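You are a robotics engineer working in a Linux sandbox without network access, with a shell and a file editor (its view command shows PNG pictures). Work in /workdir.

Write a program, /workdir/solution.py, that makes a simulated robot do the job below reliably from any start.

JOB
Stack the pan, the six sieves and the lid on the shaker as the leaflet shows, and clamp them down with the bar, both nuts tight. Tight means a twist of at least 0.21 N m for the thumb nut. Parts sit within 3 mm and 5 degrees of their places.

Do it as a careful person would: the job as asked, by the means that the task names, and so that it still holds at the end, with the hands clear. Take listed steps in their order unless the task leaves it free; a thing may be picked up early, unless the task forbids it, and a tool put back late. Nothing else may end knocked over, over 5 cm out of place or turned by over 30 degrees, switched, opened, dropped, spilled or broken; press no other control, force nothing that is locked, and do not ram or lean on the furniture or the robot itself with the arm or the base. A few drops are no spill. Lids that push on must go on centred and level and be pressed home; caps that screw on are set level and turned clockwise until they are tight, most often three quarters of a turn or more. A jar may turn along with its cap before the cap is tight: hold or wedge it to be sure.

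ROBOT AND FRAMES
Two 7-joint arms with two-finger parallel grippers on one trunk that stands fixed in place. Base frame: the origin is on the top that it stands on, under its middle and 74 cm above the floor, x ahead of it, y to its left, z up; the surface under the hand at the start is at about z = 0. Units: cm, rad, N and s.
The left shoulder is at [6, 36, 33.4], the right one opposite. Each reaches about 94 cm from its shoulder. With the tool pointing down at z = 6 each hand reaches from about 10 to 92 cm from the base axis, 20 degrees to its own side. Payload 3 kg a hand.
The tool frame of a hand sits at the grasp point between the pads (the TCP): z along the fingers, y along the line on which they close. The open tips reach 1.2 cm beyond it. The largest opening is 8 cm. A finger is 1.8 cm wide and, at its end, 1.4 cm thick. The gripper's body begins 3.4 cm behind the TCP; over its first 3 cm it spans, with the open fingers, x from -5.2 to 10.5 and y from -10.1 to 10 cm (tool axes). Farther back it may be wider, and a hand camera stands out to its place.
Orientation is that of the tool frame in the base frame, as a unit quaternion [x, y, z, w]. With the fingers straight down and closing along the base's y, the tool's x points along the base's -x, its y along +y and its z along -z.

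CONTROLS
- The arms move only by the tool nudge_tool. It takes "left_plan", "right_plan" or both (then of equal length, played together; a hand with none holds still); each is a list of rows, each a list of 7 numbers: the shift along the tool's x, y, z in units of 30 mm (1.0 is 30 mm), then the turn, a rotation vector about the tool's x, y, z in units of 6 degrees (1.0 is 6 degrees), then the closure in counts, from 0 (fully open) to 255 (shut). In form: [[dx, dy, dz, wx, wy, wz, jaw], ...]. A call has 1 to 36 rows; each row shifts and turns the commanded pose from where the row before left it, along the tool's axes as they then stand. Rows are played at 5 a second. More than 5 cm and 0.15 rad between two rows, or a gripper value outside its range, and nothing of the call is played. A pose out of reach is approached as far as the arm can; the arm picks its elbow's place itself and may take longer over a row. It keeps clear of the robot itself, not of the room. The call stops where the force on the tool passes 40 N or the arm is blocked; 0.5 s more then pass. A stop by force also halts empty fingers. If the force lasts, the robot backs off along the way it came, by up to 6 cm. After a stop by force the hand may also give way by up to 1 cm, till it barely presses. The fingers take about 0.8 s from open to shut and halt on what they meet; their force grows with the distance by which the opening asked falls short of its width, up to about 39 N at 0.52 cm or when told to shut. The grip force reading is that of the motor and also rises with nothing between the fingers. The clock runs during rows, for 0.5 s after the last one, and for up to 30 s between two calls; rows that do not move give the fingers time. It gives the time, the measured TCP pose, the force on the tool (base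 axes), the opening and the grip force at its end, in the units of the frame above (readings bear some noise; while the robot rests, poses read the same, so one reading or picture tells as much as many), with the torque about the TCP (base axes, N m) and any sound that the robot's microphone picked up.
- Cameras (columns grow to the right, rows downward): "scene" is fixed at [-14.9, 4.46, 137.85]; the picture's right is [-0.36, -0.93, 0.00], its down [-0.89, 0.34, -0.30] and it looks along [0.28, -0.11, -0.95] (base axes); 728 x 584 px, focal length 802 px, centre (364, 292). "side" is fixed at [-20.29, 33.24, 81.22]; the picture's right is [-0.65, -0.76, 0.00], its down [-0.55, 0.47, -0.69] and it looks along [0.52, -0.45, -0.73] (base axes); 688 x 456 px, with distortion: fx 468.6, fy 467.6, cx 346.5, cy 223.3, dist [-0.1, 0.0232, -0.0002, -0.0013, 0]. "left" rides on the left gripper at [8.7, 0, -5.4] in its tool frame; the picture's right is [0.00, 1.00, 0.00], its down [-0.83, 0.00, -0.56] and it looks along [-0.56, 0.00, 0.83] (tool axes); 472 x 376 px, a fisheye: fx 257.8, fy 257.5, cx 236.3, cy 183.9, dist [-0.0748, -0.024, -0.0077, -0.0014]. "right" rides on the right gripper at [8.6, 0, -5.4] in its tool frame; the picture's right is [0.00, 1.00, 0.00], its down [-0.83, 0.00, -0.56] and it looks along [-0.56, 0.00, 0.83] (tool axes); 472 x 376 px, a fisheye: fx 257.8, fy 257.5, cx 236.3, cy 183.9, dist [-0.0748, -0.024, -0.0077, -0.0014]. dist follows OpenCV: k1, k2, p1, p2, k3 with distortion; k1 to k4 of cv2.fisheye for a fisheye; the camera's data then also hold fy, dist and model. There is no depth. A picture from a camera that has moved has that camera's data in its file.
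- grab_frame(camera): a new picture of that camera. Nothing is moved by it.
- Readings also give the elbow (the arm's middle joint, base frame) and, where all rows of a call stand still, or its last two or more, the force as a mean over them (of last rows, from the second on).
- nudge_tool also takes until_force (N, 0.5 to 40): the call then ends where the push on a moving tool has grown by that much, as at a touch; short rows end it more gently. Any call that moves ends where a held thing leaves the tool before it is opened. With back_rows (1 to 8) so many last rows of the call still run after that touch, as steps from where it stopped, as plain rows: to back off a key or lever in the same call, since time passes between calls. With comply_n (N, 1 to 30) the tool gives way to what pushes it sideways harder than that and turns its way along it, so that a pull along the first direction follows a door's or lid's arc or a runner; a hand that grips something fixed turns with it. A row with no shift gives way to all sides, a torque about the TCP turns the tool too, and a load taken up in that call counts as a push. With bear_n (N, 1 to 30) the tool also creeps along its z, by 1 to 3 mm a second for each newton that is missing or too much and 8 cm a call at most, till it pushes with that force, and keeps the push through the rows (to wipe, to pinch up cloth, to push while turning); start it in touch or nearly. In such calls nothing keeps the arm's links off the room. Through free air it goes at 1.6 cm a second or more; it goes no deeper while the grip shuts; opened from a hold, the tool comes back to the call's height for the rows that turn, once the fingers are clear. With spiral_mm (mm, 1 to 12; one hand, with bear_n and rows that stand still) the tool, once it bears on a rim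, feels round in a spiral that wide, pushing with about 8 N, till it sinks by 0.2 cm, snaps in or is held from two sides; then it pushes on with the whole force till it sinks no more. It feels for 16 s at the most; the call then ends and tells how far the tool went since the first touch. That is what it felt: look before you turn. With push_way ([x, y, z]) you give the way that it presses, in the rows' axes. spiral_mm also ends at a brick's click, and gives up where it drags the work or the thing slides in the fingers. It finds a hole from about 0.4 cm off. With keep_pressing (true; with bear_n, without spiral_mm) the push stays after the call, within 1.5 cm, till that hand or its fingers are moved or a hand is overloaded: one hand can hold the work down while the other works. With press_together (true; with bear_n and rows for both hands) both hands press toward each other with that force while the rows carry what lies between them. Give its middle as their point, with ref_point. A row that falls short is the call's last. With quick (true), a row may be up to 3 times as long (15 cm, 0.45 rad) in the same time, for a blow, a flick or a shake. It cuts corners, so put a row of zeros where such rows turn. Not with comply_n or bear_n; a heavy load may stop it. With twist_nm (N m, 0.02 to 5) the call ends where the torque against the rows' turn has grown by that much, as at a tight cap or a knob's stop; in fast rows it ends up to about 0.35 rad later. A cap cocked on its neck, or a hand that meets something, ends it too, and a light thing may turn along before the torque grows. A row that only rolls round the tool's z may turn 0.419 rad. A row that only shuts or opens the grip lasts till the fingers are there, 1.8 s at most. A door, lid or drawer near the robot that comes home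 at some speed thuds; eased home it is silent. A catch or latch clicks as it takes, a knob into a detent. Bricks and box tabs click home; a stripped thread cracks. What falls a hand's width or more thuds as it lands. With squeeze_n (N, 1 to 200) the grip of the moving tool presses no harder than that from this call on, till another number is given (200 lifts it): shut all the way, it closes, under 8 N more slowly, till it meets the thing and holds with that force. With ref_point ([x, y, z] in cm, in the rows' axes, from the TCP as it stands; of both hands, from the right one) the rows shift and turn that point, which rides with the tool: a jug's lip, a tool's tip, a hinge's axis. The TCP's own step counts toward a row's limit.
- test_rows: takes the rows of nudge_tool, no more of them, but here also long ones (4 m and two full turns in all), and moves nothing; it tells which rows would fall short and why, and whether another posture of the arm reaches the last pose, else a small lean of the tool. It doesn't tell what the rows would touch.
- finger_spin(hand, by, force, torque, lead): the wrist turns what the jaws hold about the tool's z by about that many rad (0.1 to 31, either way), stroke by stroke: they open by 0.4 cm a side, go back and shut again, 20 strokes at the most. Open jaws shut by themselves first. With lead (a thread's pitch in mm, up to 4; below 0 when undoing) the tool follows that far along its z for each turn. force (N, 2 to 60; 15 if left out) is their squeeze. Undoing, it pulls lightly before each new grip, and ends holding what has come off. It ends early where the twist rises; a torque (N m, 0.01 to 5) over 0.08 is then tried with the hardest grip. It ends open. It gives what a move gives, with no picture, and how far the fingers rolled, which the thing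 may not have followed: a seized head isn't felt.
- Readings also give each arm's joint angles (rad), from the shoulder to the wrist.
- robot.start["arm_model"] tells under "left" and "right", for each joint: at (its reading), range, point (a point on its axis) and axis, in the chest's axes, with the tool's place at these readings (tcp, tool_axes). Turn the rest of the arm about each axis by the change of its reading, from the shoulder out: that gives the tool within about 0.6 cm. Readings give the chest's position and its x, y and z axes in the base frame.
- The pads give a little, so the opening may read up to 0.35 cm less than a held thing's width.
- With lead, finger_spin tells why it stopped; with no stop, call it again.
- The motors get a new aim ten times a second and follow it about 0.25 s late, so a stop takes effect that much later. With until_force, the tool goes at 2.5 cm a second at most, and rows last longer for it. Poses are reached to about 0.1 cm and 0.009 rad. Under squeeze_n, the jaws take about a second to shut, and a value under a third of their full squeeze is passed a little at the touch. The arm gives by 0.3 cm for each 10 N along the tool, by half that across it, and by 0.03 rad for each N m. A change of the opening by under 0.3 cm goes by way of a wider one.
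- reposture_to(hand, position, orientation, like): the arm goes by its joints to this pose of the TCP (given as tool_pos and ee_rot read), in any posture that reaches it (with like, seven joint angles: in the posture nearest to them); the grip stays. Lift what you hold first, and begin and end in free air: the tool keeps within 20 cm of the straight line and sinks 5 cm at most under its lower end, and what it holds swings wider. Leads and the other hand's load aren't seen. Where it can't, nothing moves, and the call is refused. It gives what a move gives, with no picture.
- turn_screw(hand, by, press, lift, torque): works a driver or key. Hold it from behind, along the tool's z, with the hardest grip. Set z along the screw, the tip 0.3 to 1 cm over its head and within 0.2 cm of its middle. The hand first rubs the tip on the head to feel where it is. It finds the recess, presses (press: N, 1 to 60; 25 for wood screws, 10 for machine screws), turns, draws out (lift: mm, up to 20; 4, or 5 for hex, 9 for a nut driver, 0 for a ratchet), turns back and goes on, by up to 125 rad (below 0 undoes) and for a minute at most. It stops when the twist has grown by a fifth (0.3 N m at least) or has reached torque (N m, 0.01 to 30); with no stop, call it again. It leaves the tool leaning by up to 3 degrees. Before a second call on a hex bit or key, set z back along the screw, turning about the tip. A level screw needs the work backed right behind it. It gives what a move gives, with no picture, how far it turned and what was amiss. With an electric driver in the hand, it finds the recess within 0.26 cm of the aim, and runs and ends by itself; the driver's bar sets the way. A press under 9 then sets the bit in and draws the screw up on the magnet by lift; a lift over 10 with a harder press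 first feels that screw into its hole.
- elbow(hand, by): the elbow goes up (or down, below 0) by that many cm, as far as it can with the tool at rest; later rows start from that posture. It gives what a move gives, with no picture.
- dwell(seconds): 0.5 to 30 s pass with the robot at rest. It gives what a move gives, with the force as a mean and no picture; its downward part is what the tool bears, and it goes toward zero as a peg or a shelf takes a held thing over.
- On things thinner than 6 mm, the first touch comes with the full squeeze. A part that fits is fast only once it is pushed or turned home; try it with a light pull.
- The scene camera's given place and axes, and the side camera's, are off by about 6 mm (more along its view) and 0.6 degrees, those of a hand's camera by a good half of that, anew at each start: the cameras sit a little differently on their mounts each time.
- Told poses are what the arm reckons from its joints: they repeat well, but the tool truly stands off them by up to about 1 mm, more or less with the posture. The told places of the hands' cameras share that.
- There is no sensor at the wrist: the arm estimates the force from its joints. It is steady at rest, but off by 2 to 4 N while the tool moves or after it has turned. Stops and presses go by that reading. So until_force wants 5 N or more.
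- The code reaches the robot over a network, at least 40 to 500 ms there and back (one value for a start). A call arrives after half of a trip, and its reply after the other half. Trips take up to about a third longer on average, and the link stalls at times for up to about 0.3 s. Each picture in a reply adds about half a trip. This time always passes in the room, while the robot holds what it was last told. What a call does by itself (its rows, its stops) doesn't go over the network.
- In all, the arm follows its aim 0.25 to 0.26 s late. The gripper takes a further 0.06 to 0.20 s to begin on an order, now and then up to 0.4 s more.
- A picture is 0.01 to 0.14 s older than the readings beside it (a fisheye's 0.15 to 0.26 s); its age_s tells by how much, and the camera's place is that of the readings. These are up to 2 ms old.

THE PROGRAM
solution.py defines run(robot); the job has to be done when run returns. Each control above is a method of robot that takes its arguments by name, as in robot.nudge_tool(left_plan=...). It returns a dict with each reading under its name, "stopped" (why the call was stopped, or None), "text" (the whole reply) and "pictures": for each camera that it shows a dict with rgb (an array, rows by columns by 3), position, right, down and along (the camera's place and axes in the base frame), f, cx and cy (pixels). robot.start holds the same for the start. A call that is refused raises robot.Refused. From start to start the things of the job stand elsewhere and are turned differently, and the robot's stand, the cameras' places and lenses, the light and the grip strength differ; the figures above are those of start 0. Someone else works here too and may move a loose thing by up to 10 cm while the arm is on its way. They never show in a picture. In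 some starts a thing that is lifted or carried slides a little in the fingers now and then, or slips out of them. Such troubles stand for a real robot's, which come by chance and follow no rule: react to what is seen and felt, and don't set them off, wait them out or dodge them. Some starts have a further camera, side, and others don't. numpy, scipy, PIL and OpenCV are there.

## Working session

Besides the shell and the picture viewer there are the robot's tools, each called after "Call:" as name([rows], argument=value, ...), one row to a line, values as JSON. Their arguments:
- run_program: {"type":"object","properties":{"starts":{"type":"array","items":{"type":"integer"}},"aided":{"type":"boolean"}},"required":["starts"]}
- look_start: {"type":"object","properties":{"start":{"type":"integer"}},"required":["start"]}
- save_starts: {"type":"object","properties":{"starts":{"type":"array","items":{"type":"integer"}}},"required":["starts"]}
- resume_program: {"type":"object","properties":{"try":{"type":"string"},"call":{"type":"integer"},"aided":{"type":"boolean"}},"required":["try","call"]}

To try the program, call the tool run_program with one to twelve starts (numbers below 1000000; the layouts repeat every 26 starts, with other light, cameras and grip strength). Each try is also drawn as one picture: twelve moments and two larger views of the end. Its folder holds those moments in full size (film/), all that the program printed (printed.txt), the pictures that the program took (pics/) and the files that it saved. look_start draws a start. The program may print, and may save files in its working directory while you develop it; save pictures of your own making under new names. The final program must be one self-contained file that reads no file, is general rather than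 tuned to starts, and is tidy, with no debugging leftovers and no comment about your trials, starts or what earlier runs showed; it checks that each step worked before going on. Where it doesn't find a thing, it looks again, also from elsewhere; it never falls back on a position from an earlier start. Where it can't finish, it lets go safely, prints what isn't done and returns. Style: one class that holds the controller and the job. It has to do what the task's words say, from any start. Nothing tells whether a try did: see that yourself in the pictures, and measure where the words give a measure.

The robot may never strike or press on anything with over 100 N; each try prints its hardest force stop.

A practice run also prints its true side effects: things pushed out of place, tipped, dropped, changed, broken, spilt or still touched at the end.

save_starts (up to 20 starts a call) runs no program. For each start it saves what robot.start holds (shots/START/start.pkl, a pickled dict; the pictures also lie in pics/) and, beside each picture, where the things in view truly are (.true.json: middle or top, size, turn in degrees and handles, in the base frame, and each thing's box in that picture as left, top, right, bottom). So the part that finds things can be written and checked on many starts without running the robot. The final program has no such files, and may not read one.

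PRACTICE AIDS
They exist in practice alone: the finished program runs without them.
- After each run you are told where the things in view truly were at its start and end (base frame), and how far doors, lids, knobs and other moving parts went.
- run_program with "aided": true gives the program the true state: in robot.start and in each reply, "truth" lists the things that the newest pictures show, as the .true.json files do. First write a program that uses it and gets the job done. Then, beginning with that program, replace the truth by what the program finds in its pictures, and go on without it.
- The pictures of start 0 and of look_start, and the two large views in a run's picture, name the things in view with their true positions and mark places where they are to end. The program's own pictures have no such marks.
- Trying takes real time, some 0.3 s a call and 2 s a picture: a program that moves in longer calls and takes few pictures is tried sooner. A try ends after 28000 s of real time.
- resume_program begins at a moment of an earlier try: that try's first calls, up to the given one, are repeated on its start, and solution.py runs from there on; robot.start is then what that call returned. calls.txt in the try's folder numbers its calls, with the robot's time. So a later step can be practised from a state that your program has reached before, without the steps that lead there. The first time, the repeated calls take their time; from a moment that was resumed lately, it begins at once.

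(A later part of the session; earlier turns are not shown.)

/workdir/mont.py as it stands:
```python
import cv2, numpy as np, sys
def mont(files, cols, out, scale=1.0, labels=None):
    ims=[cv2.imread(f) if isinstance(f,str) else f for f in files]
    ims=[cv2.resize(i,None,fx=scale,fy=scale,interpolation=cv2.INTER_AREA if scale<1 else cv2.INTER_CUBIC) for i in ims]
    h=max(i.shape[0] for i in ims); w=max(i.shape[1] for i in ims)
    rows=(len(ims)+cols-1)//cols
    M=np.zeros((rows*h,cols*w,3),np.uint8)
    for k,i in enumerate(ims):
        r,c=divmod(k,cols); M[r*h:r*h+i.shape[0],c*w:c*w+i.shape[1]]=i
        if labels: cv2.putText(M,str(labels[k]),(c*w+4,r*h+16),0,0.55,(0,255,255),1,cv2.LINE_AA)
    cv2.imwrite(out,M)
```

View /workdir/v/a.png

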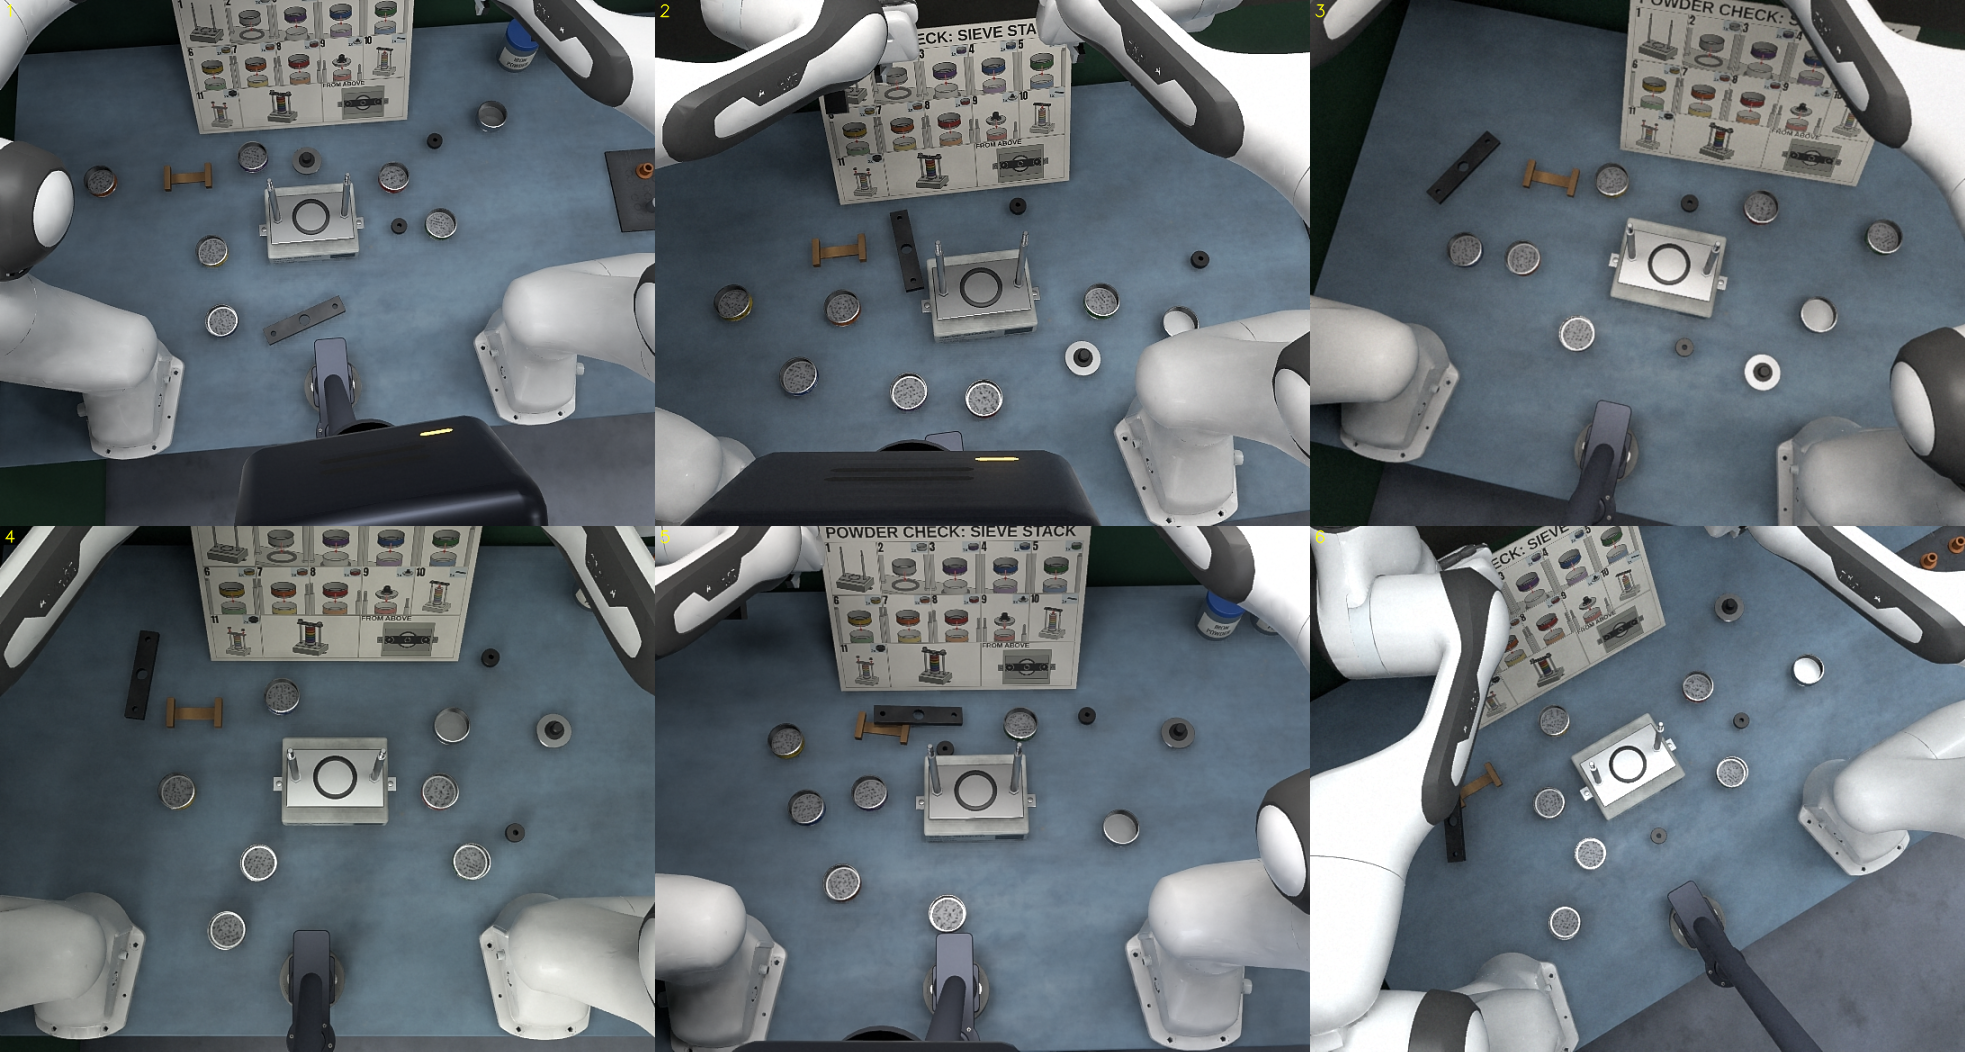

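View /workdir/v/b.png

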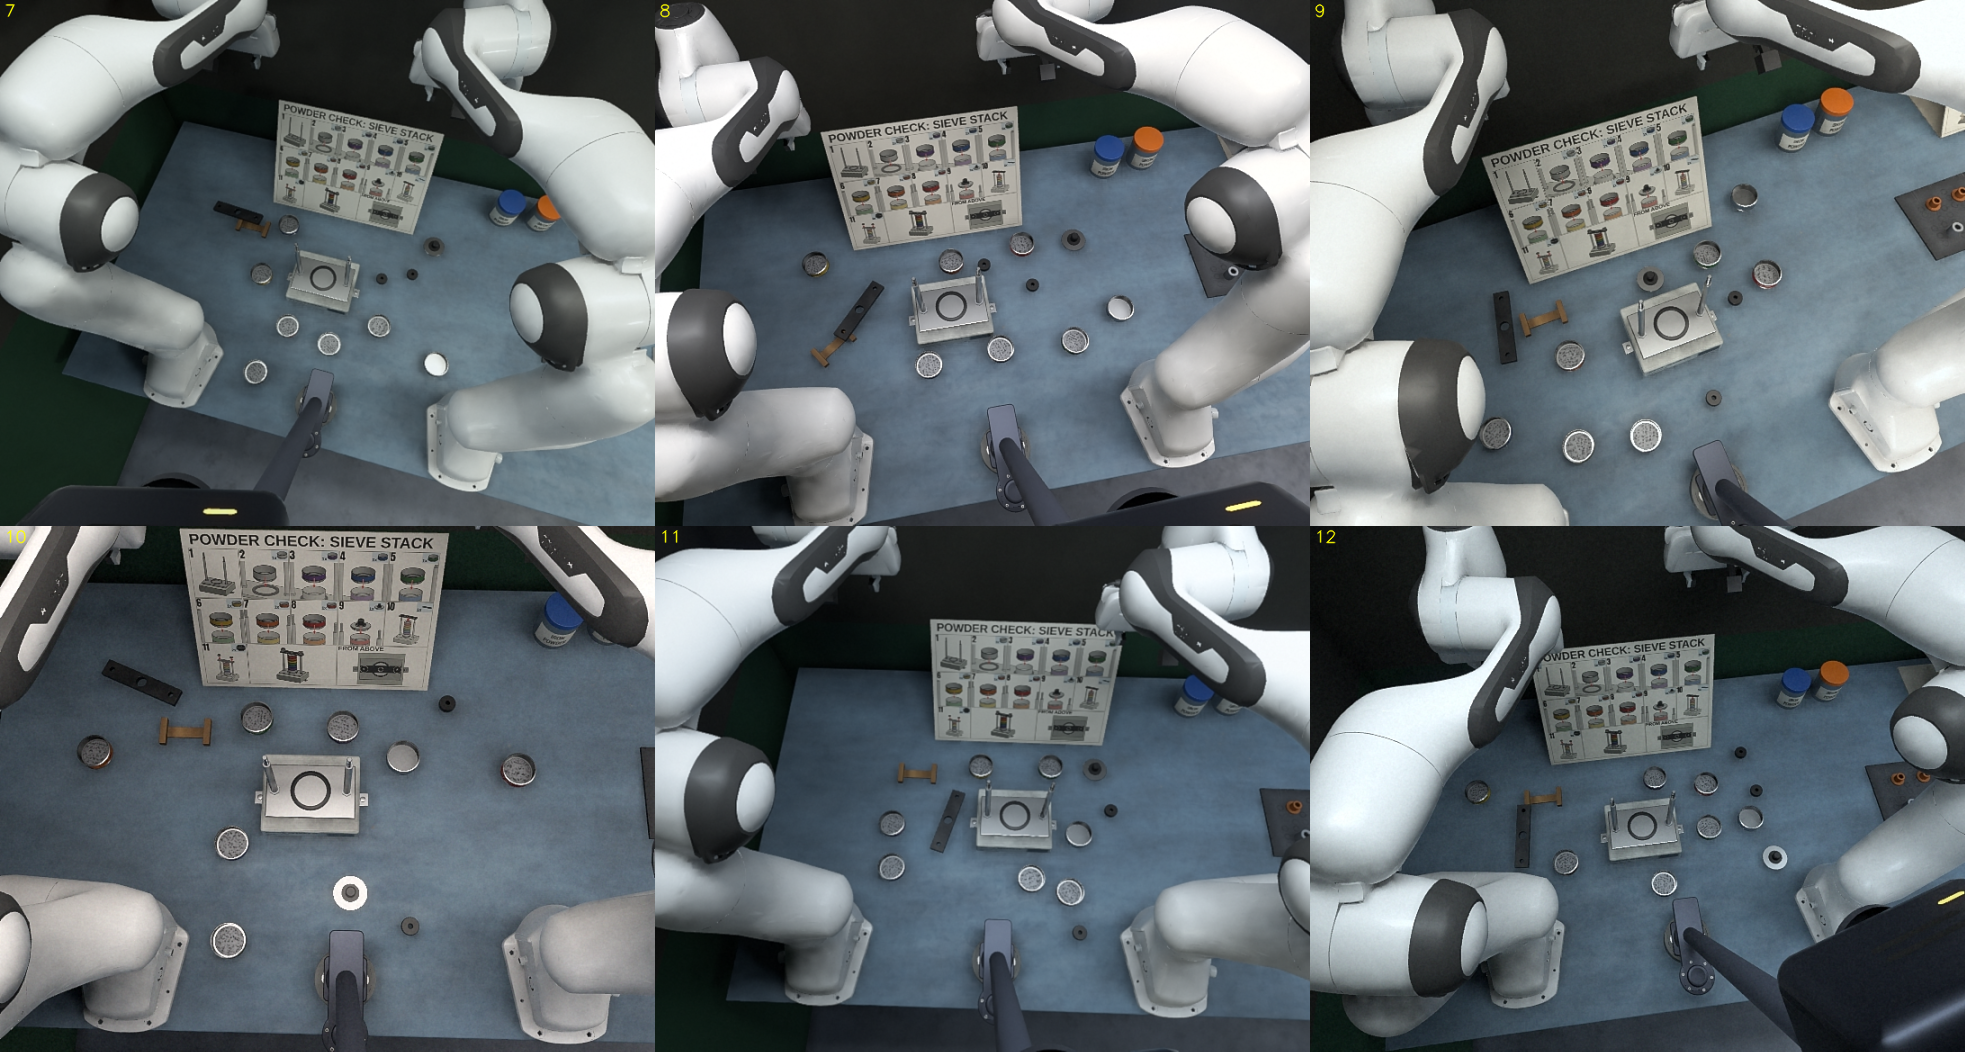

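```bash
cd /workdir; python3 -c "
from mont import *
mont([f'shots/{i}/pics/000_scene.png' for i in range(13,19)],3,'v/a.png',0.9,list(range(13,19)))
mont([f'shots/{i}/pics/000_scene.png' for i in range(19,26)],4,'v/b.png',0.7,list(range(19,26)))
"
cat > truth.py <<'E'
import json,glob
def truth(i):
    T=[]
    for f in sorted(glob.glob(f'shots/{i}/pics/*.true.json')):
        for t in json.load(open(f))['things']:
            if not any(u['name']==t['name'] and u['centre']==t['centre'] for u in T): T.append(t)
    return T
if __name__=='__main__':
  import pickle
  for i in range(26):
    T=truth(i)
    s=pickle.load(open(f'shots/{i}/start.pkl','rb'))
    print(i, list(s['pictures']), s['left_tool_pos'], s['right_tool_pos'], s['chest position'], s['arm_model']['left']['point'][0], s['arm_model']['right']['point'][0])
    print('   ', '; '.join(f"{t['name'].replace(' sieve','')} {t['centre']}"+(f" y{t['yaw']} t{t['tilt']}" if t['name'] in('clamp bar','leaflet','bar rest') or t['tilt'] else '') for t in sorted(T,key=lambda t:t['name'])))
E
python3 truth.py
```

```text
0 ['scene', 'right', 'left', 'side'] [48.52, 1.01, 36.43] [36.26, -38.74, 35.81] [-0.0, 0.01, 33.4] [6.0, 36.0, 0.0] [6.0, -36.0, 0.0]
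    bar rest [43.0, 15.0, 0.7] y-90.0 t0; blue [20.3, 15.0, 1.3]; catch pan [32.6, -46.8, 1.4]; clamp bar [39.6, 6.9, 0.6] y-14.0 t0; green [21.5, -46.0, 1.3]; leaflet [61.9, -7.8, 13.3] y-91.0 t0; orange [32.2, 19.5, 1.3]; purple [17.5, -12.7, 1.3]; red [27.7, -27.1, 1.3]; sieve lid [45.6, -23.9, 1.6]; thumb nut [17.4, -30.1, 0.9]; thumb nut [57.3, -34.3, 0.9]; yellow [45.4, -12.8, 1.3]
1 ['scene', 'right', 'left', 'side'] [61.12, 21.03, 44.84] [47.02, -29.08, 41.75] [-0.01, -0.01, 33.41] [6.0, 36.0, 0.0] [6.0, -36.0, 0.0]
    blue [13.6, 19.3, 1.3]; catch pan [51.0, -36.3, 1.4]; clamp bar [12.7, 4.2, 0.6] y-70.0 t0; green [29.0, -23.2, 1.3]; iron powder tin [65.0, -43.5, 4.5]; leaflet [61.9, 1.5, 13.3] y-90.0 t0; orange [43.1, 41.9, 1.3]; purple [45.9, 12.0, 1.3]; red [39.4, -15.3, 1.3]; sieve lid [44.6, 1.4, 1.6]; thumb nut [29.4, -15.2, 0.9]; thumb nut [46.7, -24.3, 0.9]; yellow [27.1, 20.6, 1.3]
2 ['scene', 'right', 'left', 'side'] [47.98, 7.41, 40.27] [44.12, -26.44, 45.25] [0.02, 0.01, 33.42] [6.0, 36.0, 0.0] [6.0, -36.0, 0.0]
    bar rest [43.0, 15.0, 0.7] y-90.0 t0; blue [20.9, 22.2, 1.3]; catch pan [22.0, -40.7, 1.4]; clamp bar [41.7, 3.3, 0.6] y-174.0 t0; green [27.7, -28.6, 1.3]; leaflet [61.9, -6.5, 13.3] y-90.0 t0; orange [31.8, 14.8, 1.3]; purple [16.2, 4.9, 1.3]; red [13.7, -6.8, 1.3]; sieve lid [18.5, -23.8, 1.6]; thumb nut [47.7, -17.3, 0.9]; thumb nut [33.4, -47.3, 0.9]; yellow [34.9, 32.9, 1.3]
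3 ['scene', 'right', 'left', 'side'] [55.13, 32.94, 42.1] [58.85, -14.64, 43.9] [-0.01, 0.01, 33.39] [6.0, 36.0, 0.0] [6.0, -36.0, 0.0]
    blue [27.0, 31.1, 1.3]; catch pan [28.7, -29.4, 1.4]; clamp bar [41.8, 35.7, 0.6] y151.0 t0; green [44.3, -38.2, 1.3]; leaflet [61.5, -11.2, 13.3] y-87.0 t0; orange [27.8, 21.1, 1.3]; purple [17.2, 9.0, 1.3]; red [45.1, -16.9, 1.3]; sieve lid [17.5, -22.1, 1.6]; thumb nut [18.7, -8.8, 0.9]; thumb nut [43.4, -4.7, 0.9]; yellow [44.6, 9.3, 1.3]
4 ['scene', 'right', 'left', 'side'] [53.85, 22.12, 45.27] [54.24, -31.39, 42.46] [0.01, -0.01, 33.4] [6.0, 36.0, 0.0] [6.0, -36.0, 0.0]
    blue [45.6, 5.3, 1.3]; catch pan [40.5, -22.8, 1.4]; clamp bar [49.7, 29.1, 0.6] y-7.0 t0; green [18.1, -25.4, 1.3]; iron powder tin [65.0, -48.5, 4.5]; leaflet [61.9, -3.5, 13.3] y-90.0 t0; orange [7.2, 13.5, 1.3]; purple [17.9, 8.7, 1.3]; red [29.5, -20.6, 1.3]; sieve lid [40.0, -40.1, 1.6]; thumb nut [22.8, -32.7, 0.9]; thumb nut [52.6, -29.9, 0.9]; yellow [29.5, 22.2, 1.3]
5 ['scene', 'right', 'left', 'side'] [51.02, 25.17, 35.02] [53.15, -25.39, 45.84] [0.0, 0.0, 33.4] [6.0, 36.0, 0.0] [6.0, -36.0, 0.0]
    bar rest [44.8, 12.5, 0.7] y-98.0 t0; blue [30.0, 24.7, 1.3]; catch pan [25.3, -27.3, 1.4]; clamp bar [46.5, 6.2, 1.8] y-88.0 t9; green [44.6, -11.6, 1.3]; leaflet [61.7, -0.9, 13.3] y-91.0 t0; orange [17.2, 18.2, 1.3]; purple [32.4, 14.3, 1.3]; red [11.8, 1.3, 1.3]; sieve lid [42.7, -39.0, 1.6]; thumb nut [40.2, 1.6, 0.9]; thumb nut [46.1, -23.3, 0.9]; yellow [42.3, 29.0, 1.3]
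6 ['scene', 'right', 'left', 'side'] [54.32, 11.39, 39.42] [44.5, -32.68, 44.29] [0.0, 0.02, 33.39] [6.0, 36.0, 0.0] [6.0, -36.0, 0.0]
    bar rest [43.0, 23.3, 0.7] y-89.0 t0; blue [20.6, 10.7, 1.3]; catch pan [30.1, -43.3, 1.4]; clamp bar [38.9, 29.9, 1.6] y-25.0 t12; green [20.3, -20.1, 1.3]; leaflet [61.9, -3.5, 13.3] y-90.0 t0; orange [32.8, 12.7, 1.3]; purple [12.0, 21.1, 1.3]; red [38.0, -23.2, 1.3]; sieve lid [48.9, -37.2, 1.6]; thumb nut [17.0, -2.0, 0.9]; thumb nut [28.0, -27.0, 0.9]; yellow [46.1, 4.1, 1.3]
7 ['scene', 'right', 'left', 'side'] [59.33, 32.89, 45.34] [60.92, -13.13, 44.54] [-0.01, 0.0, 33.39] [6.0, 36.0, 0.0] [6.0, -36.0, 0.0]
    blue [45.6, 20.6, 1.3]; catch pan [17.3, -26.7, 1.4]; clamp bar [45.5, 36.0, 1.8] y81.0 t9; green [15.4, 0.7, 1.3]; leaflet [61.9, 6.5, 13.3] y-90.0 t0; orange [17.2, 12.5, 1.3]; purple [3.9, 16.9, 1.3]; red [23.3, -10.7, 1.3]; sieve lid [49.9, -21.1, 1.6]; thumb nut [36.4, -8.7, 0.9]; thumb nut [39.8, -16.6, 0.9]; yellow [29.3, 23.6, 1.3]
8 ['scene', 'right', 'left', 'side'] [56.15, 36.26, 36.15] [62.99, -15.02, 41.38] [-0.02, 0.0, 33.41] [6.0, 36.0, 0.0] [6.0, -36.0, 0.0]
    blue [19.8, 13.3, 1.3]; catch pan [25.5, -31.7, 1.4]; clamp bar [35.0, 27.4, 1.5] y142.0 t6; green [19.8, -19.6, 1.3]; iron powder tin [65.0, -38.5, 4.5]; leaflet [60.8, 7.0, 13.3] y-90.0 t0; orange [43.7, 4.9, 1.3]; purple [20.7, -2.9, 1.3]; red [45.4, -12.7, 1.3]; sieve lid [44.9, -25.6, 1.6]; thumb nut [41.7, -2.7, 0.9]; thumb nut [34.7, -13.1, 0.9]; yellow [48.3, 37.0, 1.3]
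9 ['scene', 'right', 'left', 'side'] [63.12, 21.66, 41.35] [56.28, -22.22, 45.91] [0.02, 0.01, 33.39] [6.0, 36.0, 0.0] [6.0, -36.0, 0.0]
    blue [24.0, 35.0, 1.3]; catch pan [53.9, -30.9, 1.4]; clamp bar [44.2, 28.0, 0.6] y-9.0 t0; green [43.8, -17.3, 1.3]; leaflet [60.5, -0.7, 13.3] y-92.0 t0; orange [33.2, 17.3, 1.3]; purple [13.4, 8.7, 1.3]; red [35.0, -27.3, 1.3]; sieve lid [43.2, -3.9, 1.6]; thumb nut [15.3, -6.1, 0.9]; thumb nut [32.6, -18.8, 0.9]; yellow [16.2, 21.1, 1.3]
10 ['scene', 'right', 'left', 'side'] [50.02, 35.17, 45.34] [57.66, -20.49, 43.08] [0.0, -0.01, 33.41] [6.0, 36.0, 0.0] [6.0, -36.0, 0.0]
    blue [22.3, 20.1, 1.3]; catch pan [38.6, -9.8, 1.4]; clamp bar [52.6, 39.0, 0.6] y67.0 t0; green [45.6, 16.9, 1.3]; iron powder tin [65.0, -38.5, 4.5]; leaflet [61.9, 6.5, 13.3] y-90.0 t0; orange [38.4, 45.9, 1.3]; purple [44.2, 1.1, 1.3]; red [36.7, -30.4, 1.3]; sieve lid [14.2, -0.7, 1.6]; thumb nut [8.8, -10.9, 0.9]; thumb nut [49.3, -18.0, 0.9]; yellow [5.7, 19.6, 1.3]
11 ['scene', 'right', 'left', 'side'] [58.88, 28.74, 44.58] [50.98, -24.05, 41.63] [0.01, -0.0, 33.4] [6.0, 36.0, 0.0] [6.0, -36.0, 0.0]
    blue [19.4, 23.7, 1.3]; catch pan [28.3, -18.4, 1.4]; clamp bar [31.1, 11.9, 0.6] y163.0 t0; green [45.4, -12.4, 1.3]; leaflet [62.2, -4.7, 13.3] y-90.0 t0; orange [15.1, -15.9, 1.3]; purple [29.6, 24.6, 1.3]; red [17.8, -7.5, 1.3]; sieve lid [45.5, -23.3, 1.6]; thumb nut [34.6, -26.4, 0.9]; thumb nut [6.5, -17.7, 0.9]; yellow [45.1, 4.6, 1.3]
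12 ['scene', 'right', 'left', 'side'] [45.48, 27.78, 43.53] [59.31, -11.36, 45.52] [-0.0, -0.0, 33.4] [6.0, 36.0, 0.0] [6.0, -36.0, 0.0]
    bar rest [38.0, 30.0, 0.7] y-90.0 t0; blue [12.9, 3.1, 1.3]; catch pan [26.1, -20.2, 1.4]; clamp bar [28.6, 35.1, 1.3] y175.0 t5; green [25.1, -9.7, 1.3]; leaflet [56.9, 6.5, 13.3] y-90.0 t0; orange [20.7, 25.3, 1.3]; purple [39.8, 1.5, 1.3]; red [36.6, -11.1, 1.3]; sieve lid [15.9, -24.1, 1.6]; thumb nut [33.3, -23.4, 0.9]; thumb nut [44.4, -21.8, 0.9]; yellow [41.4, 46.1, 1.3]
13 ['scene', 'right', 'left', 'side'] [41.79, 47.11, 44.37] [58.18, 4.52, 35.49] [-0.0, 0.0, 33.39] [6.0, 36.0, 0.0] [6.0, -36.0, 0.0]
    bar rest [43.0, 40.0, 0.7] y-90.0 t0; blue [43.6, 56.2, 1.3]; catch pan [32.5, -21.0, 1.4]; clamp bar [48.4, 35.4, 0.6] y-89.0 t0; green [11.3, -6.2, 1.3]; leaflet [62.0, 14.3, 13.3] y-91.0 t0; orange [30.5, 42.1, 1.3]; purple [16.8, 22.0, 1.3]; red [14.5, 10.1, 1.3]; sieve lid [27.4, -5.7, 1.6]; thumb nut [48.8, -17.4, 0.9]; thumb nut [21.9, -15.2, 0.9]; yellow [20.3, 58.6, 1.3]
14 ['scene', 'right', 'left', 'side'] [47.88, 38.3, 40.88] [55.44, -7.32, 35.21] [-0.02, -0.01, 33.42] [6.0, 36.0, 0.0] [6.0, -36.0, 0.0]
    bar rest [43.0, 30.0, 0.7] y-90.0 t0; blue [25.3, 34.0, 1.3]; catch pan [12.7, -21.6, 1.4]; clamp bar [34.5, 44.2, 0.6] y164.0 t0; green [11.6, -3.8, 1.3]; iron powder tin [65.0, -38.5, 4.5]; leaflet [59.8, 15.4, 13.3] y-87.0 t0; orange [42.1, 14.4, 1.3]; purple [15.6, 26.9, 1.3]; red [40.5, -5.6, 1.3]; sieve lid [31.4, -13.0, 1.6]; thumb nut [50.4, -13.1, 0.9]; thumb nut [55.9, -11.6, 0.9]; yellow [12.1, 9.9, 1.3]
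15 ['scene', 'right', 'left', 'side'] [6.87, 77.98, 39.9] [48.06, 6.71, 38.14] [-0.01, -0.0, 33.41] [6.0, 36.0, 0.0] [6.0, -36.0, 0.0]
    blue [11.6, 73.2, 1.3]; bronze powder tin [66.0, -9.0, 4.5]; catch pan [37.8, 15.9, 1.4]; clamp bar [34.7, 66.0, 0.6] y116.0 t0; green [55.5, 16.7, 1.3]; iron powder tin [65.0, 1.5, 4.5]; orange [20.5, 59.7, 1.3]; purple [15.1, 48.6, 1.3]; red [26.4, 33.9, 1.3]; sieve lid [15.3, 16.0, 1.6]; thumb nut [44.7, 44.3, 0.9]; thumb nut [42.3, 32.8, 0.9]; yellow [37.0, 80.6, 1.3]
16 ['scene', 'right', 'left', 'side'] [45.37, 36.1, 45.86] [59.5, -11.97, 36.92] [0.01, 0.01, 33.39] [6.0, 36.0, 0.0] [6.0, -36.0, 0.0]
    blue [13.3, 15.8, 1.3]; catch pan [15.0, 6.2, 1.4]; clamp bar [27.3, 44.3, 0.6] y154.0 t0; green [16.0, -11.0, 1.3]; iron powder tin [65.0, -38.5, 4.5]; leaflet [61.1, 11.8, 13.3] y-88.0 t0; orange [18.3, 27.5, 1.3]; purple [29.5, 23.6, 1.3]; red [43.4, -8.8, 1.3]; sieve lid [43.7, -24.7, 1.6]; thumb nut [23.2, -11.5, 0.9]; thumb nut [33.1, -18.1, 0.9]; yellow [44.7, 15.4, 1.3]
17 ['scene', 'right', 'left', 'side'] [60.02, 27.93, 45.41] [53.57, -25.74, 43.44] [0.02, -0.02, 33.41] [6.0, 36.0, 0.0] [6.0, -36.0, 0.0]
    blue [16.9, 24.2, 1.3]; catch pan [36.9, -33.2, 1.4]; clamp bar [51.9, 27.2, 0.6] y7.0 t0; green [17.3, -23.1, 1.3]; leaflet [59.2, -4.6, 13.3] y-91.0 t0; orange [14.0, 9.2, 1.3]; purple [34.9, 12.5, 1.3]; red [44.2, -11.6, 1.3]; sieve lid [15.5, -6.9, 1.6]; thumb nut [33.4, -14.2, 0.9]; thumb nut [50.1, -30.8, 0.9]; yellow [35.5, 32.8, 1.3]
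18 ['scene', 'right', 'left', 'side'] [40.15, 36.13, 40.79] [55.82, -4.1, 35.23] [0.0, 0.0, 33.39] [6.0, 36.0, 0.0] [6.0, -36.0, 0.0]
    bar rest [43.0, 40.0, 0.7] y-90.0 t0; blue [16.4, 19.5, 1.3]; catch pan [21.3, -1.7, 1.4]; clamp bar [43.5, 15.9, 0.6] y-77.0 t0; green [20.6, -11.4, 1.3]; iron powder tin [65.0, -28.5, 4.5]; leaflet [61.2, 16.2, 13.3] y-86.0 t0; orange [27.3, 50.5, 1.3]; purple [29.3, 35.8, 1.3]; red [35.0, 1.7, 1.3]; sieve lid [37.9, -10.1, 1.6]; thumb nut [48.6, -17.6, 0.9]; thumb nut [25.1, -21.8, 0.9]; yellow [50.8, 49.4, 1.3]
19 ['scene', 'right', 'left', 'side'] [52.42, 43.47, 38.96] [51.72, -11.82, 42.78] [0.0, 0.0, 33.4] [6.0, 36.0, 0.0] [6.0, -36.0, 0.0]
    bar rest [43.0, 30.0, 0.7] y-90.0 t0; blue [20.9, 22.3, 1.3]; catch pan [22.4, -31.2, 1.4]; clamp bar [55.0, 36.3, 0.6] y-21.0 t0; green [14.8, -21.2, 1.3]; leaflet [60.2, 3.6, 13.3] y-88.0 t0; orange [30.9, 30.9, 1.3]; purple [43.6, 0.8, 1.3]; red [31.9, -13.8, 1.3]; sieve lid [18.5, 4.6, 1.6]; thumb nut [10.7, -3.0, 0.9]; thumb nut [44.6, -16.2, 0.9]; yellow [28.7, 45.9, 1.3]
20 ['scene', 'right', 'left', 'side'] [63.53, 21.8, 37.21] [66.22, -18.98, 45.27] [0.0, 0.0, 33.4] [6.0, 36.0, 0.0] [6.0, -36.0, 0.0]
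    bar rest [40.1, 28.9, 0.7] y-54.0 t0; blue [44.5, 12.3, 1.3]; catch pan [29.2, -34.0, 1.4]; clamp bar [40.1, 28.9, 2.0] y-54.0 t0; green [16.6, 3.3, 1.3]; leaflet [61.9, 1.6, 13.3] y-89.0 t0; orange [16.0, 16.1, 1.3]; purple [24.7, 38.2, 1.3]; red [25.9, -15.5, 1.3]; sieve lid [35.3, -9.5, 1.6]; thumb nut [45.8, -9.1, 0.9]; thumb nut [39.4, -18.3, 0.9]; yellow [27.8, 26.3, 1.3]
21 ['scene', 'right', 'left', 'side'] [36.74, 38.49, 44.82] [48.24, 4.9, 43.43] [0.01, 0.0, 33.38] [6.0, 36.0, 0.0] [6.0, -36.0, 0.0]
    blue [11.4, 58.0, 1.3]; catch pan [15.6, 22.0, 1.4]; clamp bar [43.1, 55.9, 1.8] y125.0 t9; green [30.7, 9.3, 1.3]; leaflet [62.4, 27.2, 13.3] y-91.0 t0; orange [24.5, 42.1, 1.3]; purple [36.9, 43.3, 1.3]; red [46.4, 15.8, 1.3]; sieve lid [32.0, -8.1, 1.6]; thumb nut [32.9, 1.9, 0.9]; thumb nut [46.9, 0.5, 0.9]; yellow [46.4, 36.5, 1.3]
22 ['scene', 'right', 'left', 'side'] [6.9, 78.0, 45.46] [48.02, 7.08, 44.65] [-0.0, -0.0, 33.38] [6.0, 36.0, 0.0] [6.0, -36.0, 0.0]
    blue [10.4, 62.3, 1.3]; catch pan [31.0, 13.0, 1.4]; clamp bar [44.7, 66.6, 1.5] y46.0 t6; green [15.6, 21.7, 1.3]; leaflet [56.9, 31.5, 13.3] y-90.0 t0; orange [11.4, 48.6, 1.3]; purple [34.8, 46.4, 1.3]; red [46.0, 4.3, 1.3]; sieve lid [25.9, 1.1, 1.6]; thumb nut [39.1, 33.2, 0.9]; thumb nut [36.8, 26.2, 0.9]; yellow [18.7, 61.7, 1.3]
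23 ['scene', 'right', 'left', 'side'] [51.29, 21.52, 35.97] [49.61, -16.75, 38.79] [-0.0, -0.0, 33.4] [6.0, 36.0, 0.0] [6.0, -36.0, 0.0]
    bar rest [43.5, 17.4, 0.7] y-94.0 t0; blue [44.6, 4.0, 1.3]; catch pan [17.3, -8.1, 1.4]; clamp bar [43.5, 17.4, 2.0] y-94.0 t0; green [39.8, -21.5, 1.3]; leaflet [61.8, -10.9, 13.3] y-90.0 t0; orange [31.7, 16.2, 1.3]; purple [15.0, 5.7, 1.3]; red [20.7, -18.7, 1.3]; sieve lid [36.6, -30.9, 1.6]; thumb nut [22.0, -40.1, 0.9]; thumb nut [42.7, -13.3, 0.9]; yellow [34.4, 25.9, 1.3]
24 ['scene', 'right', 'left', 'side'] [60.39, 14.26, 36.5] [48.76, -32.25, 40.47] [0.0, -0.01, 33.4] [6.0, 36.0, 0.0] [6.0, -36.0, 0.0]
    bar rest [45.3, 15.5, 0.7] y-82.0 t0; blue [35.3, 28.2, 1.3]; catch pan [10.2, -14.3, 1.4]; clamp bar [45.3, 15.5, 2.0] y-82.0 t0; green [22.5, -28.4, 1.3]; iron powder tin [65.0, -53.5, 4.5]; leaflet [60.7, -14.3, 13.3] y-90.0 t0; orange [17.9, -0.6, 1.3]; purple [22.4, 13.5, 1.3]; red [43.7, -37.0, 1.3]; sieve lid [20.1, -14.8, 1.6]; thumb nut [35.1, -32.2, 0.9]; thumb nut [45.2, -11.2, 0.9]; yellow [45.2, -1.5, 1.3]
25 ['scene', 'right', 'left', 'side'] [55.73, 27.41, 45.78] [54.42, -17.27, 41.36] [0.01, -0.0, 33.42] [6.0, 36.0, 0.0] [6.0, -36.0, 0.0]
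    blue [10.8, 15.2, 1.3]; catch pan [21.0, -12.7, 1.4]; clamp bar [28.3, 41.7, 1.4] y-88.0 t6; green [13.4, -25.1, 1.3]; leaflet [56.5, 3.3, 13.3] y-90.0 t0; orange [11.8, -1.5, 1.3]; purple [39.2, -0.9, 1.3]; red [40.3, -37.0, 1.3]; sieve lid [36.1, -10.3, 1.6]; thumb nut [21.4, -32.9, 0.9]; thumb nut [22.3, -20.2, 0.9]; yellow [21.7, 19.7, 1.3]
```

View /workdir/v/a.png

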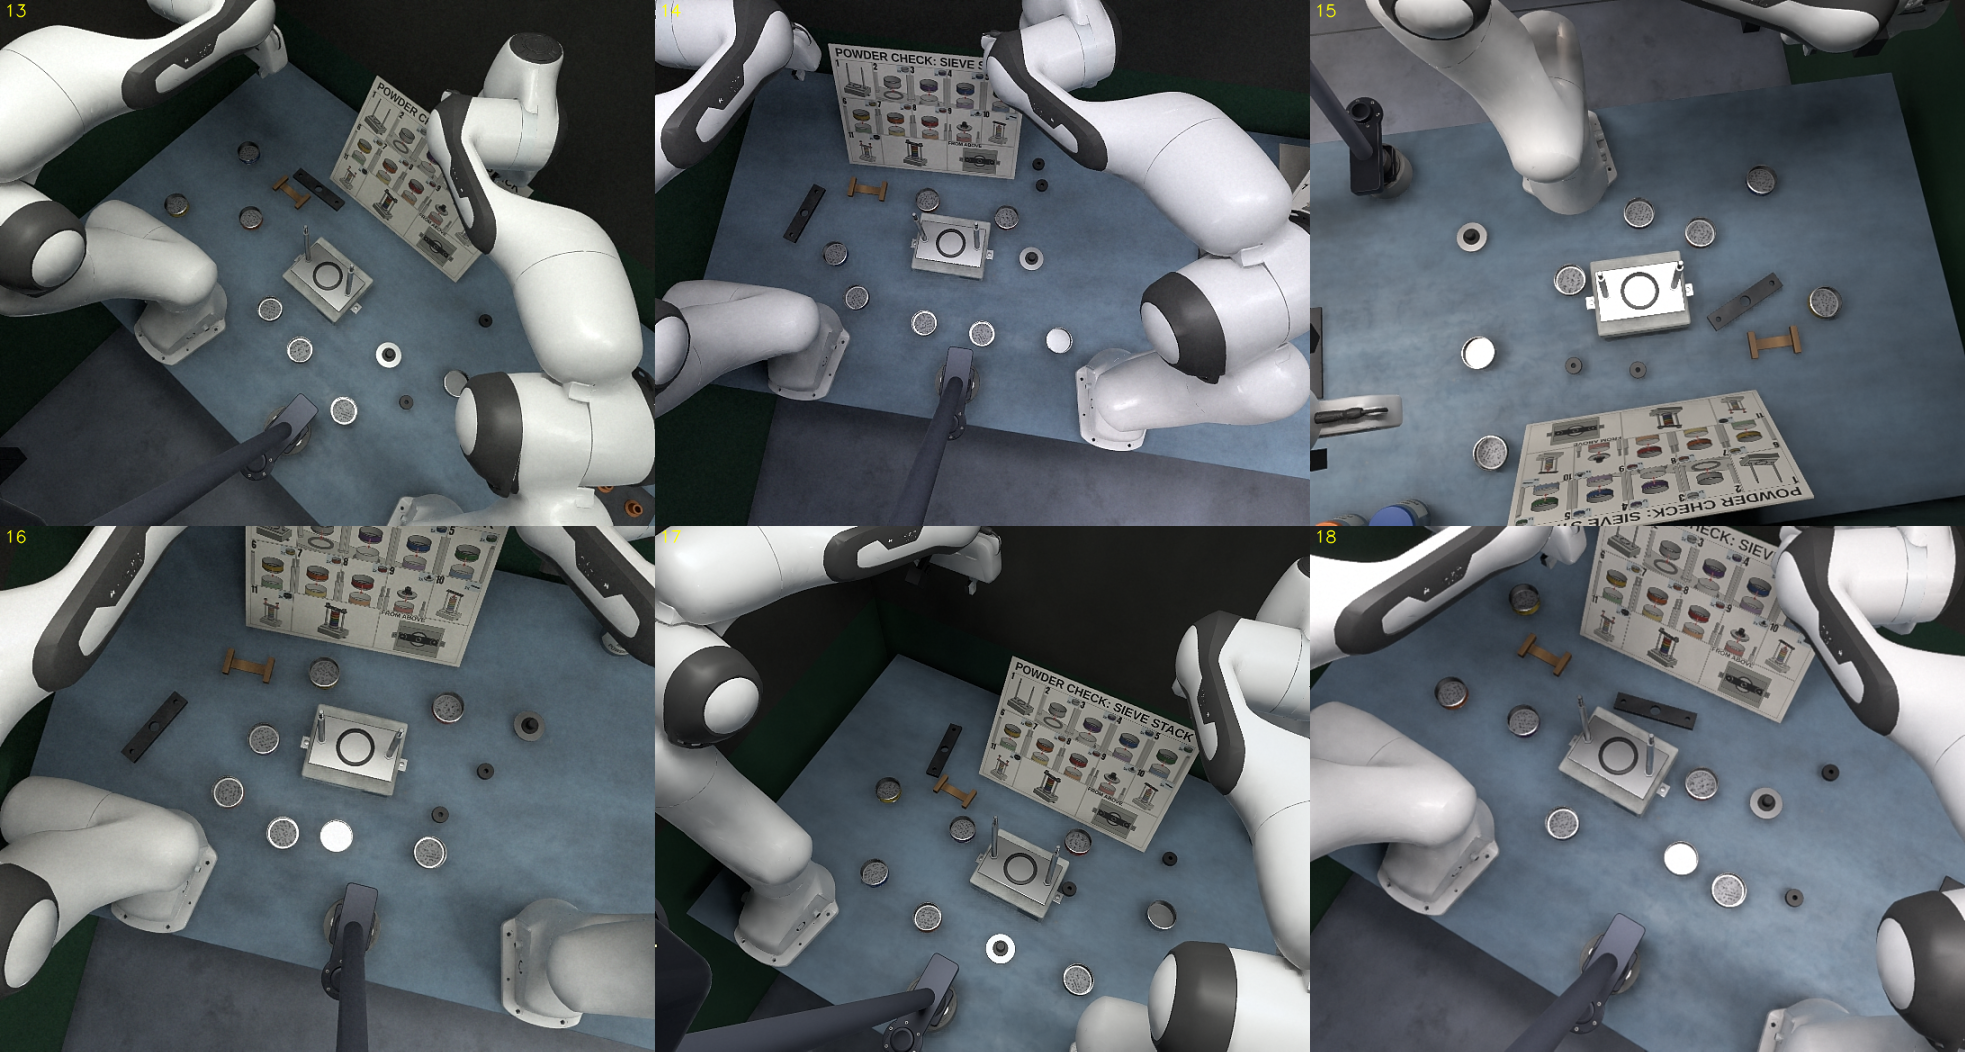

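View /workdir/v/b.png

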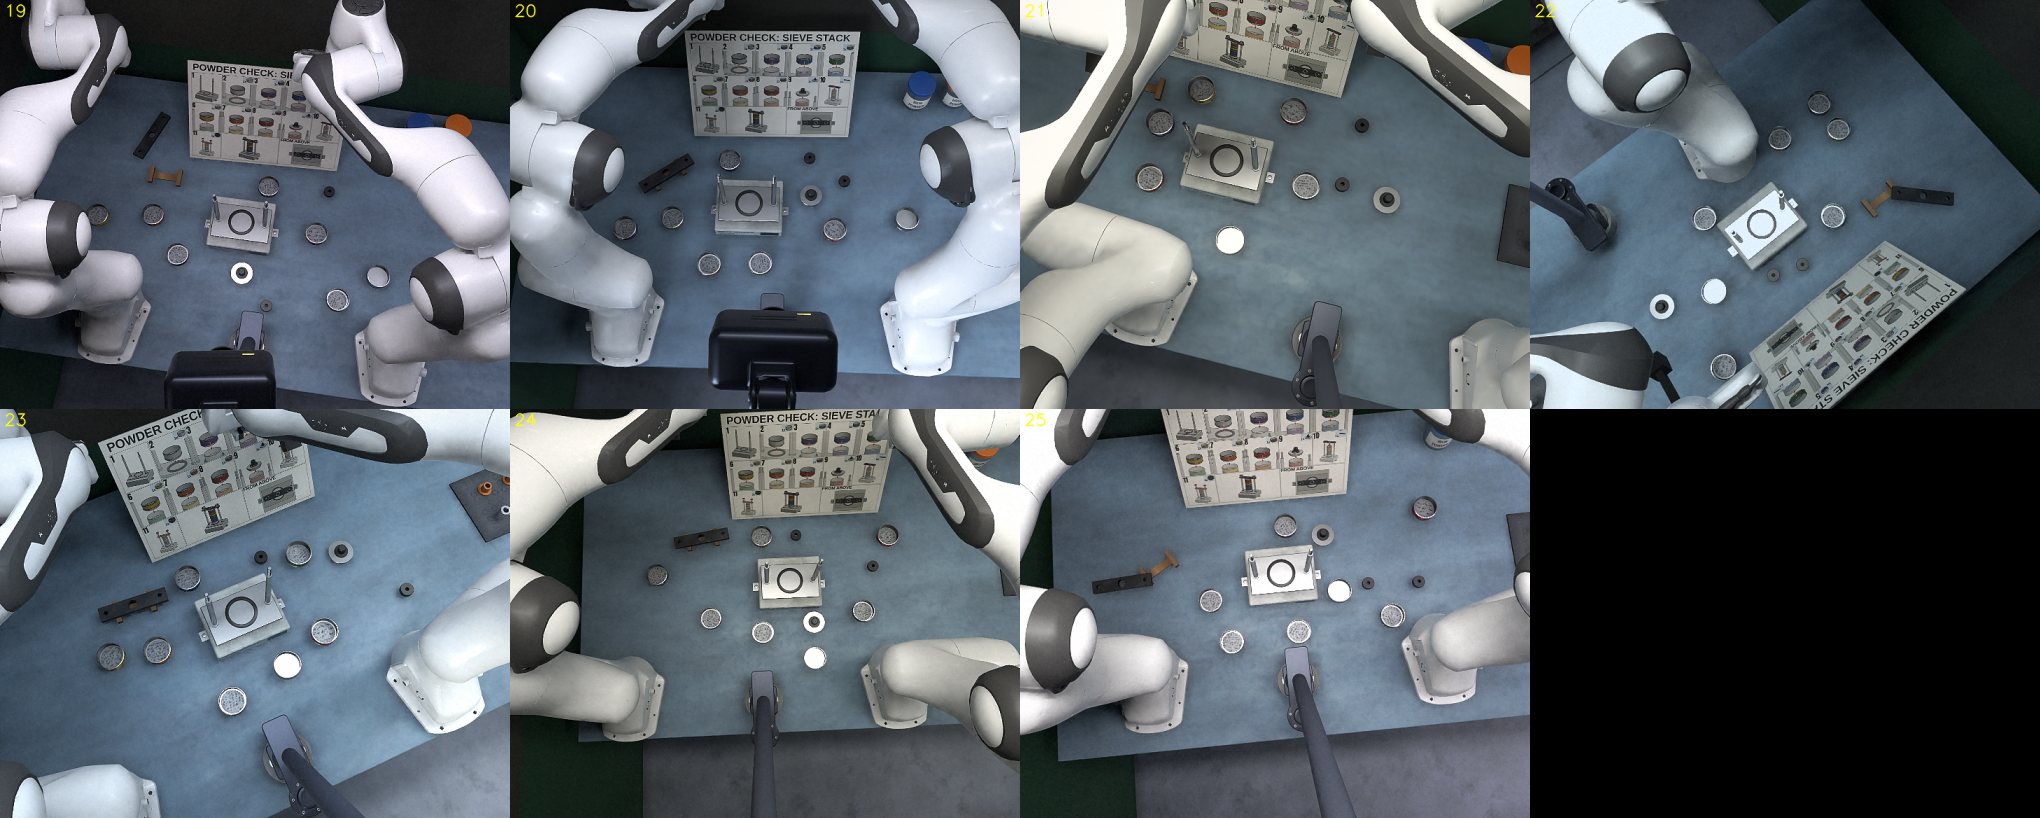

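```bash
cd /workdir; python3 -c "
import cv2
i=cv2.imread('shots/10/pics/000_scene.png')[0:190,190:510]
cv2.imwrite('v/a.png',cv2.resize(i,None,fx=5,fy=5,interpolation=cv2.INTER_CUBIC))
"
```

```text
(no output)
```

View /workdir/v/a.png

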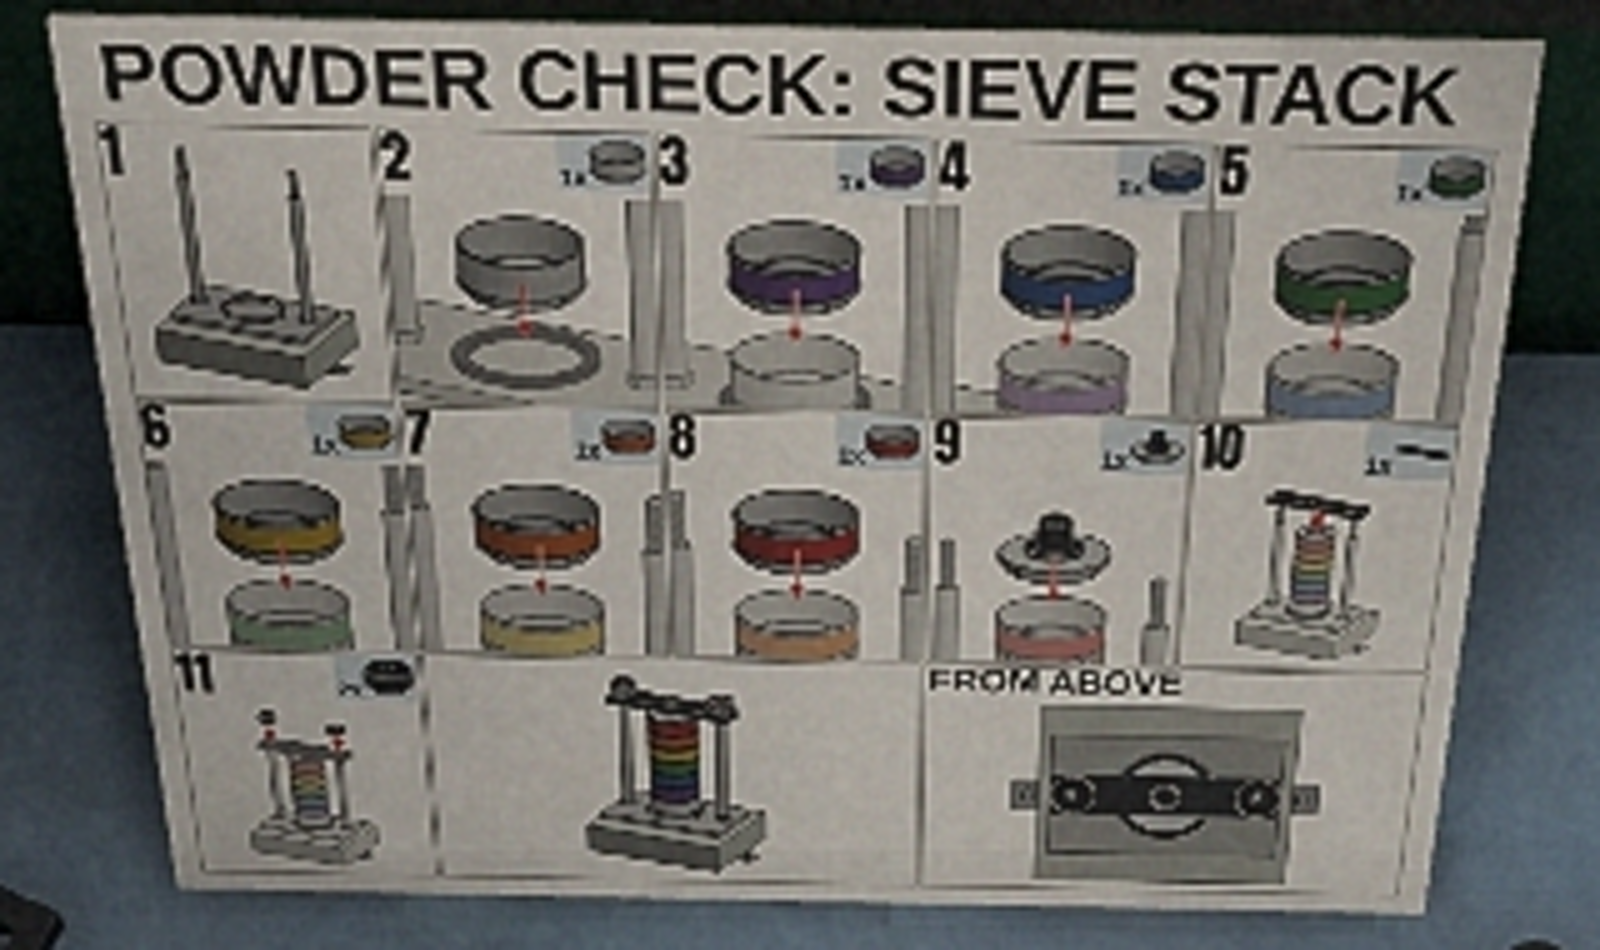

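Call:
look_start(start=20)

```text
clock: 0.0
left_tool_pos: [63.53, 21.8, 37.21]
left_ee_rot: [0.0, 1.0, 0.0, 0.001]
left_force: [0.0, 0.0, 0.0]
left_moment: [0.0, 0.0, 0.0]
left_width: 8.01
left_grip_force: 0.1
left_joint angles: [0.159, 0.108, 0.087, 1.827, -0.01, 1.203, 0.25]
left_elbow: [17.31, 33.49, 63.89]
right_tool_pos: [66.22, -18.98, 45.27]
right_ee_rot: [0.0, 1.0, 0.0, 0.0]
right_force: [0.0, 0.0, 0.0]
right_moment: [0.0, 0.0, 0.0]
right_width: 8.01
right_grip_force: 0.0
right_joint angles: [0.197, 0.209, 0.089, 1.487, -0.019, 1.445, 0.286]
right_elbow: [20.21, -32.41, 62.6]
chest position: [0.0, 0.0, 33.4]
chest axes: [[1.0, 0.0, 0.0], [0.0, 1.0, 0.0], [0.0, 0.0, 1.0]]
pictures: runs/003_start20/pics/000_scene.png, runs/003_start20/pics/000_right.png, runs/003_start20/pics/000_left.png, runs/003_start20/pics/000_side.png
```

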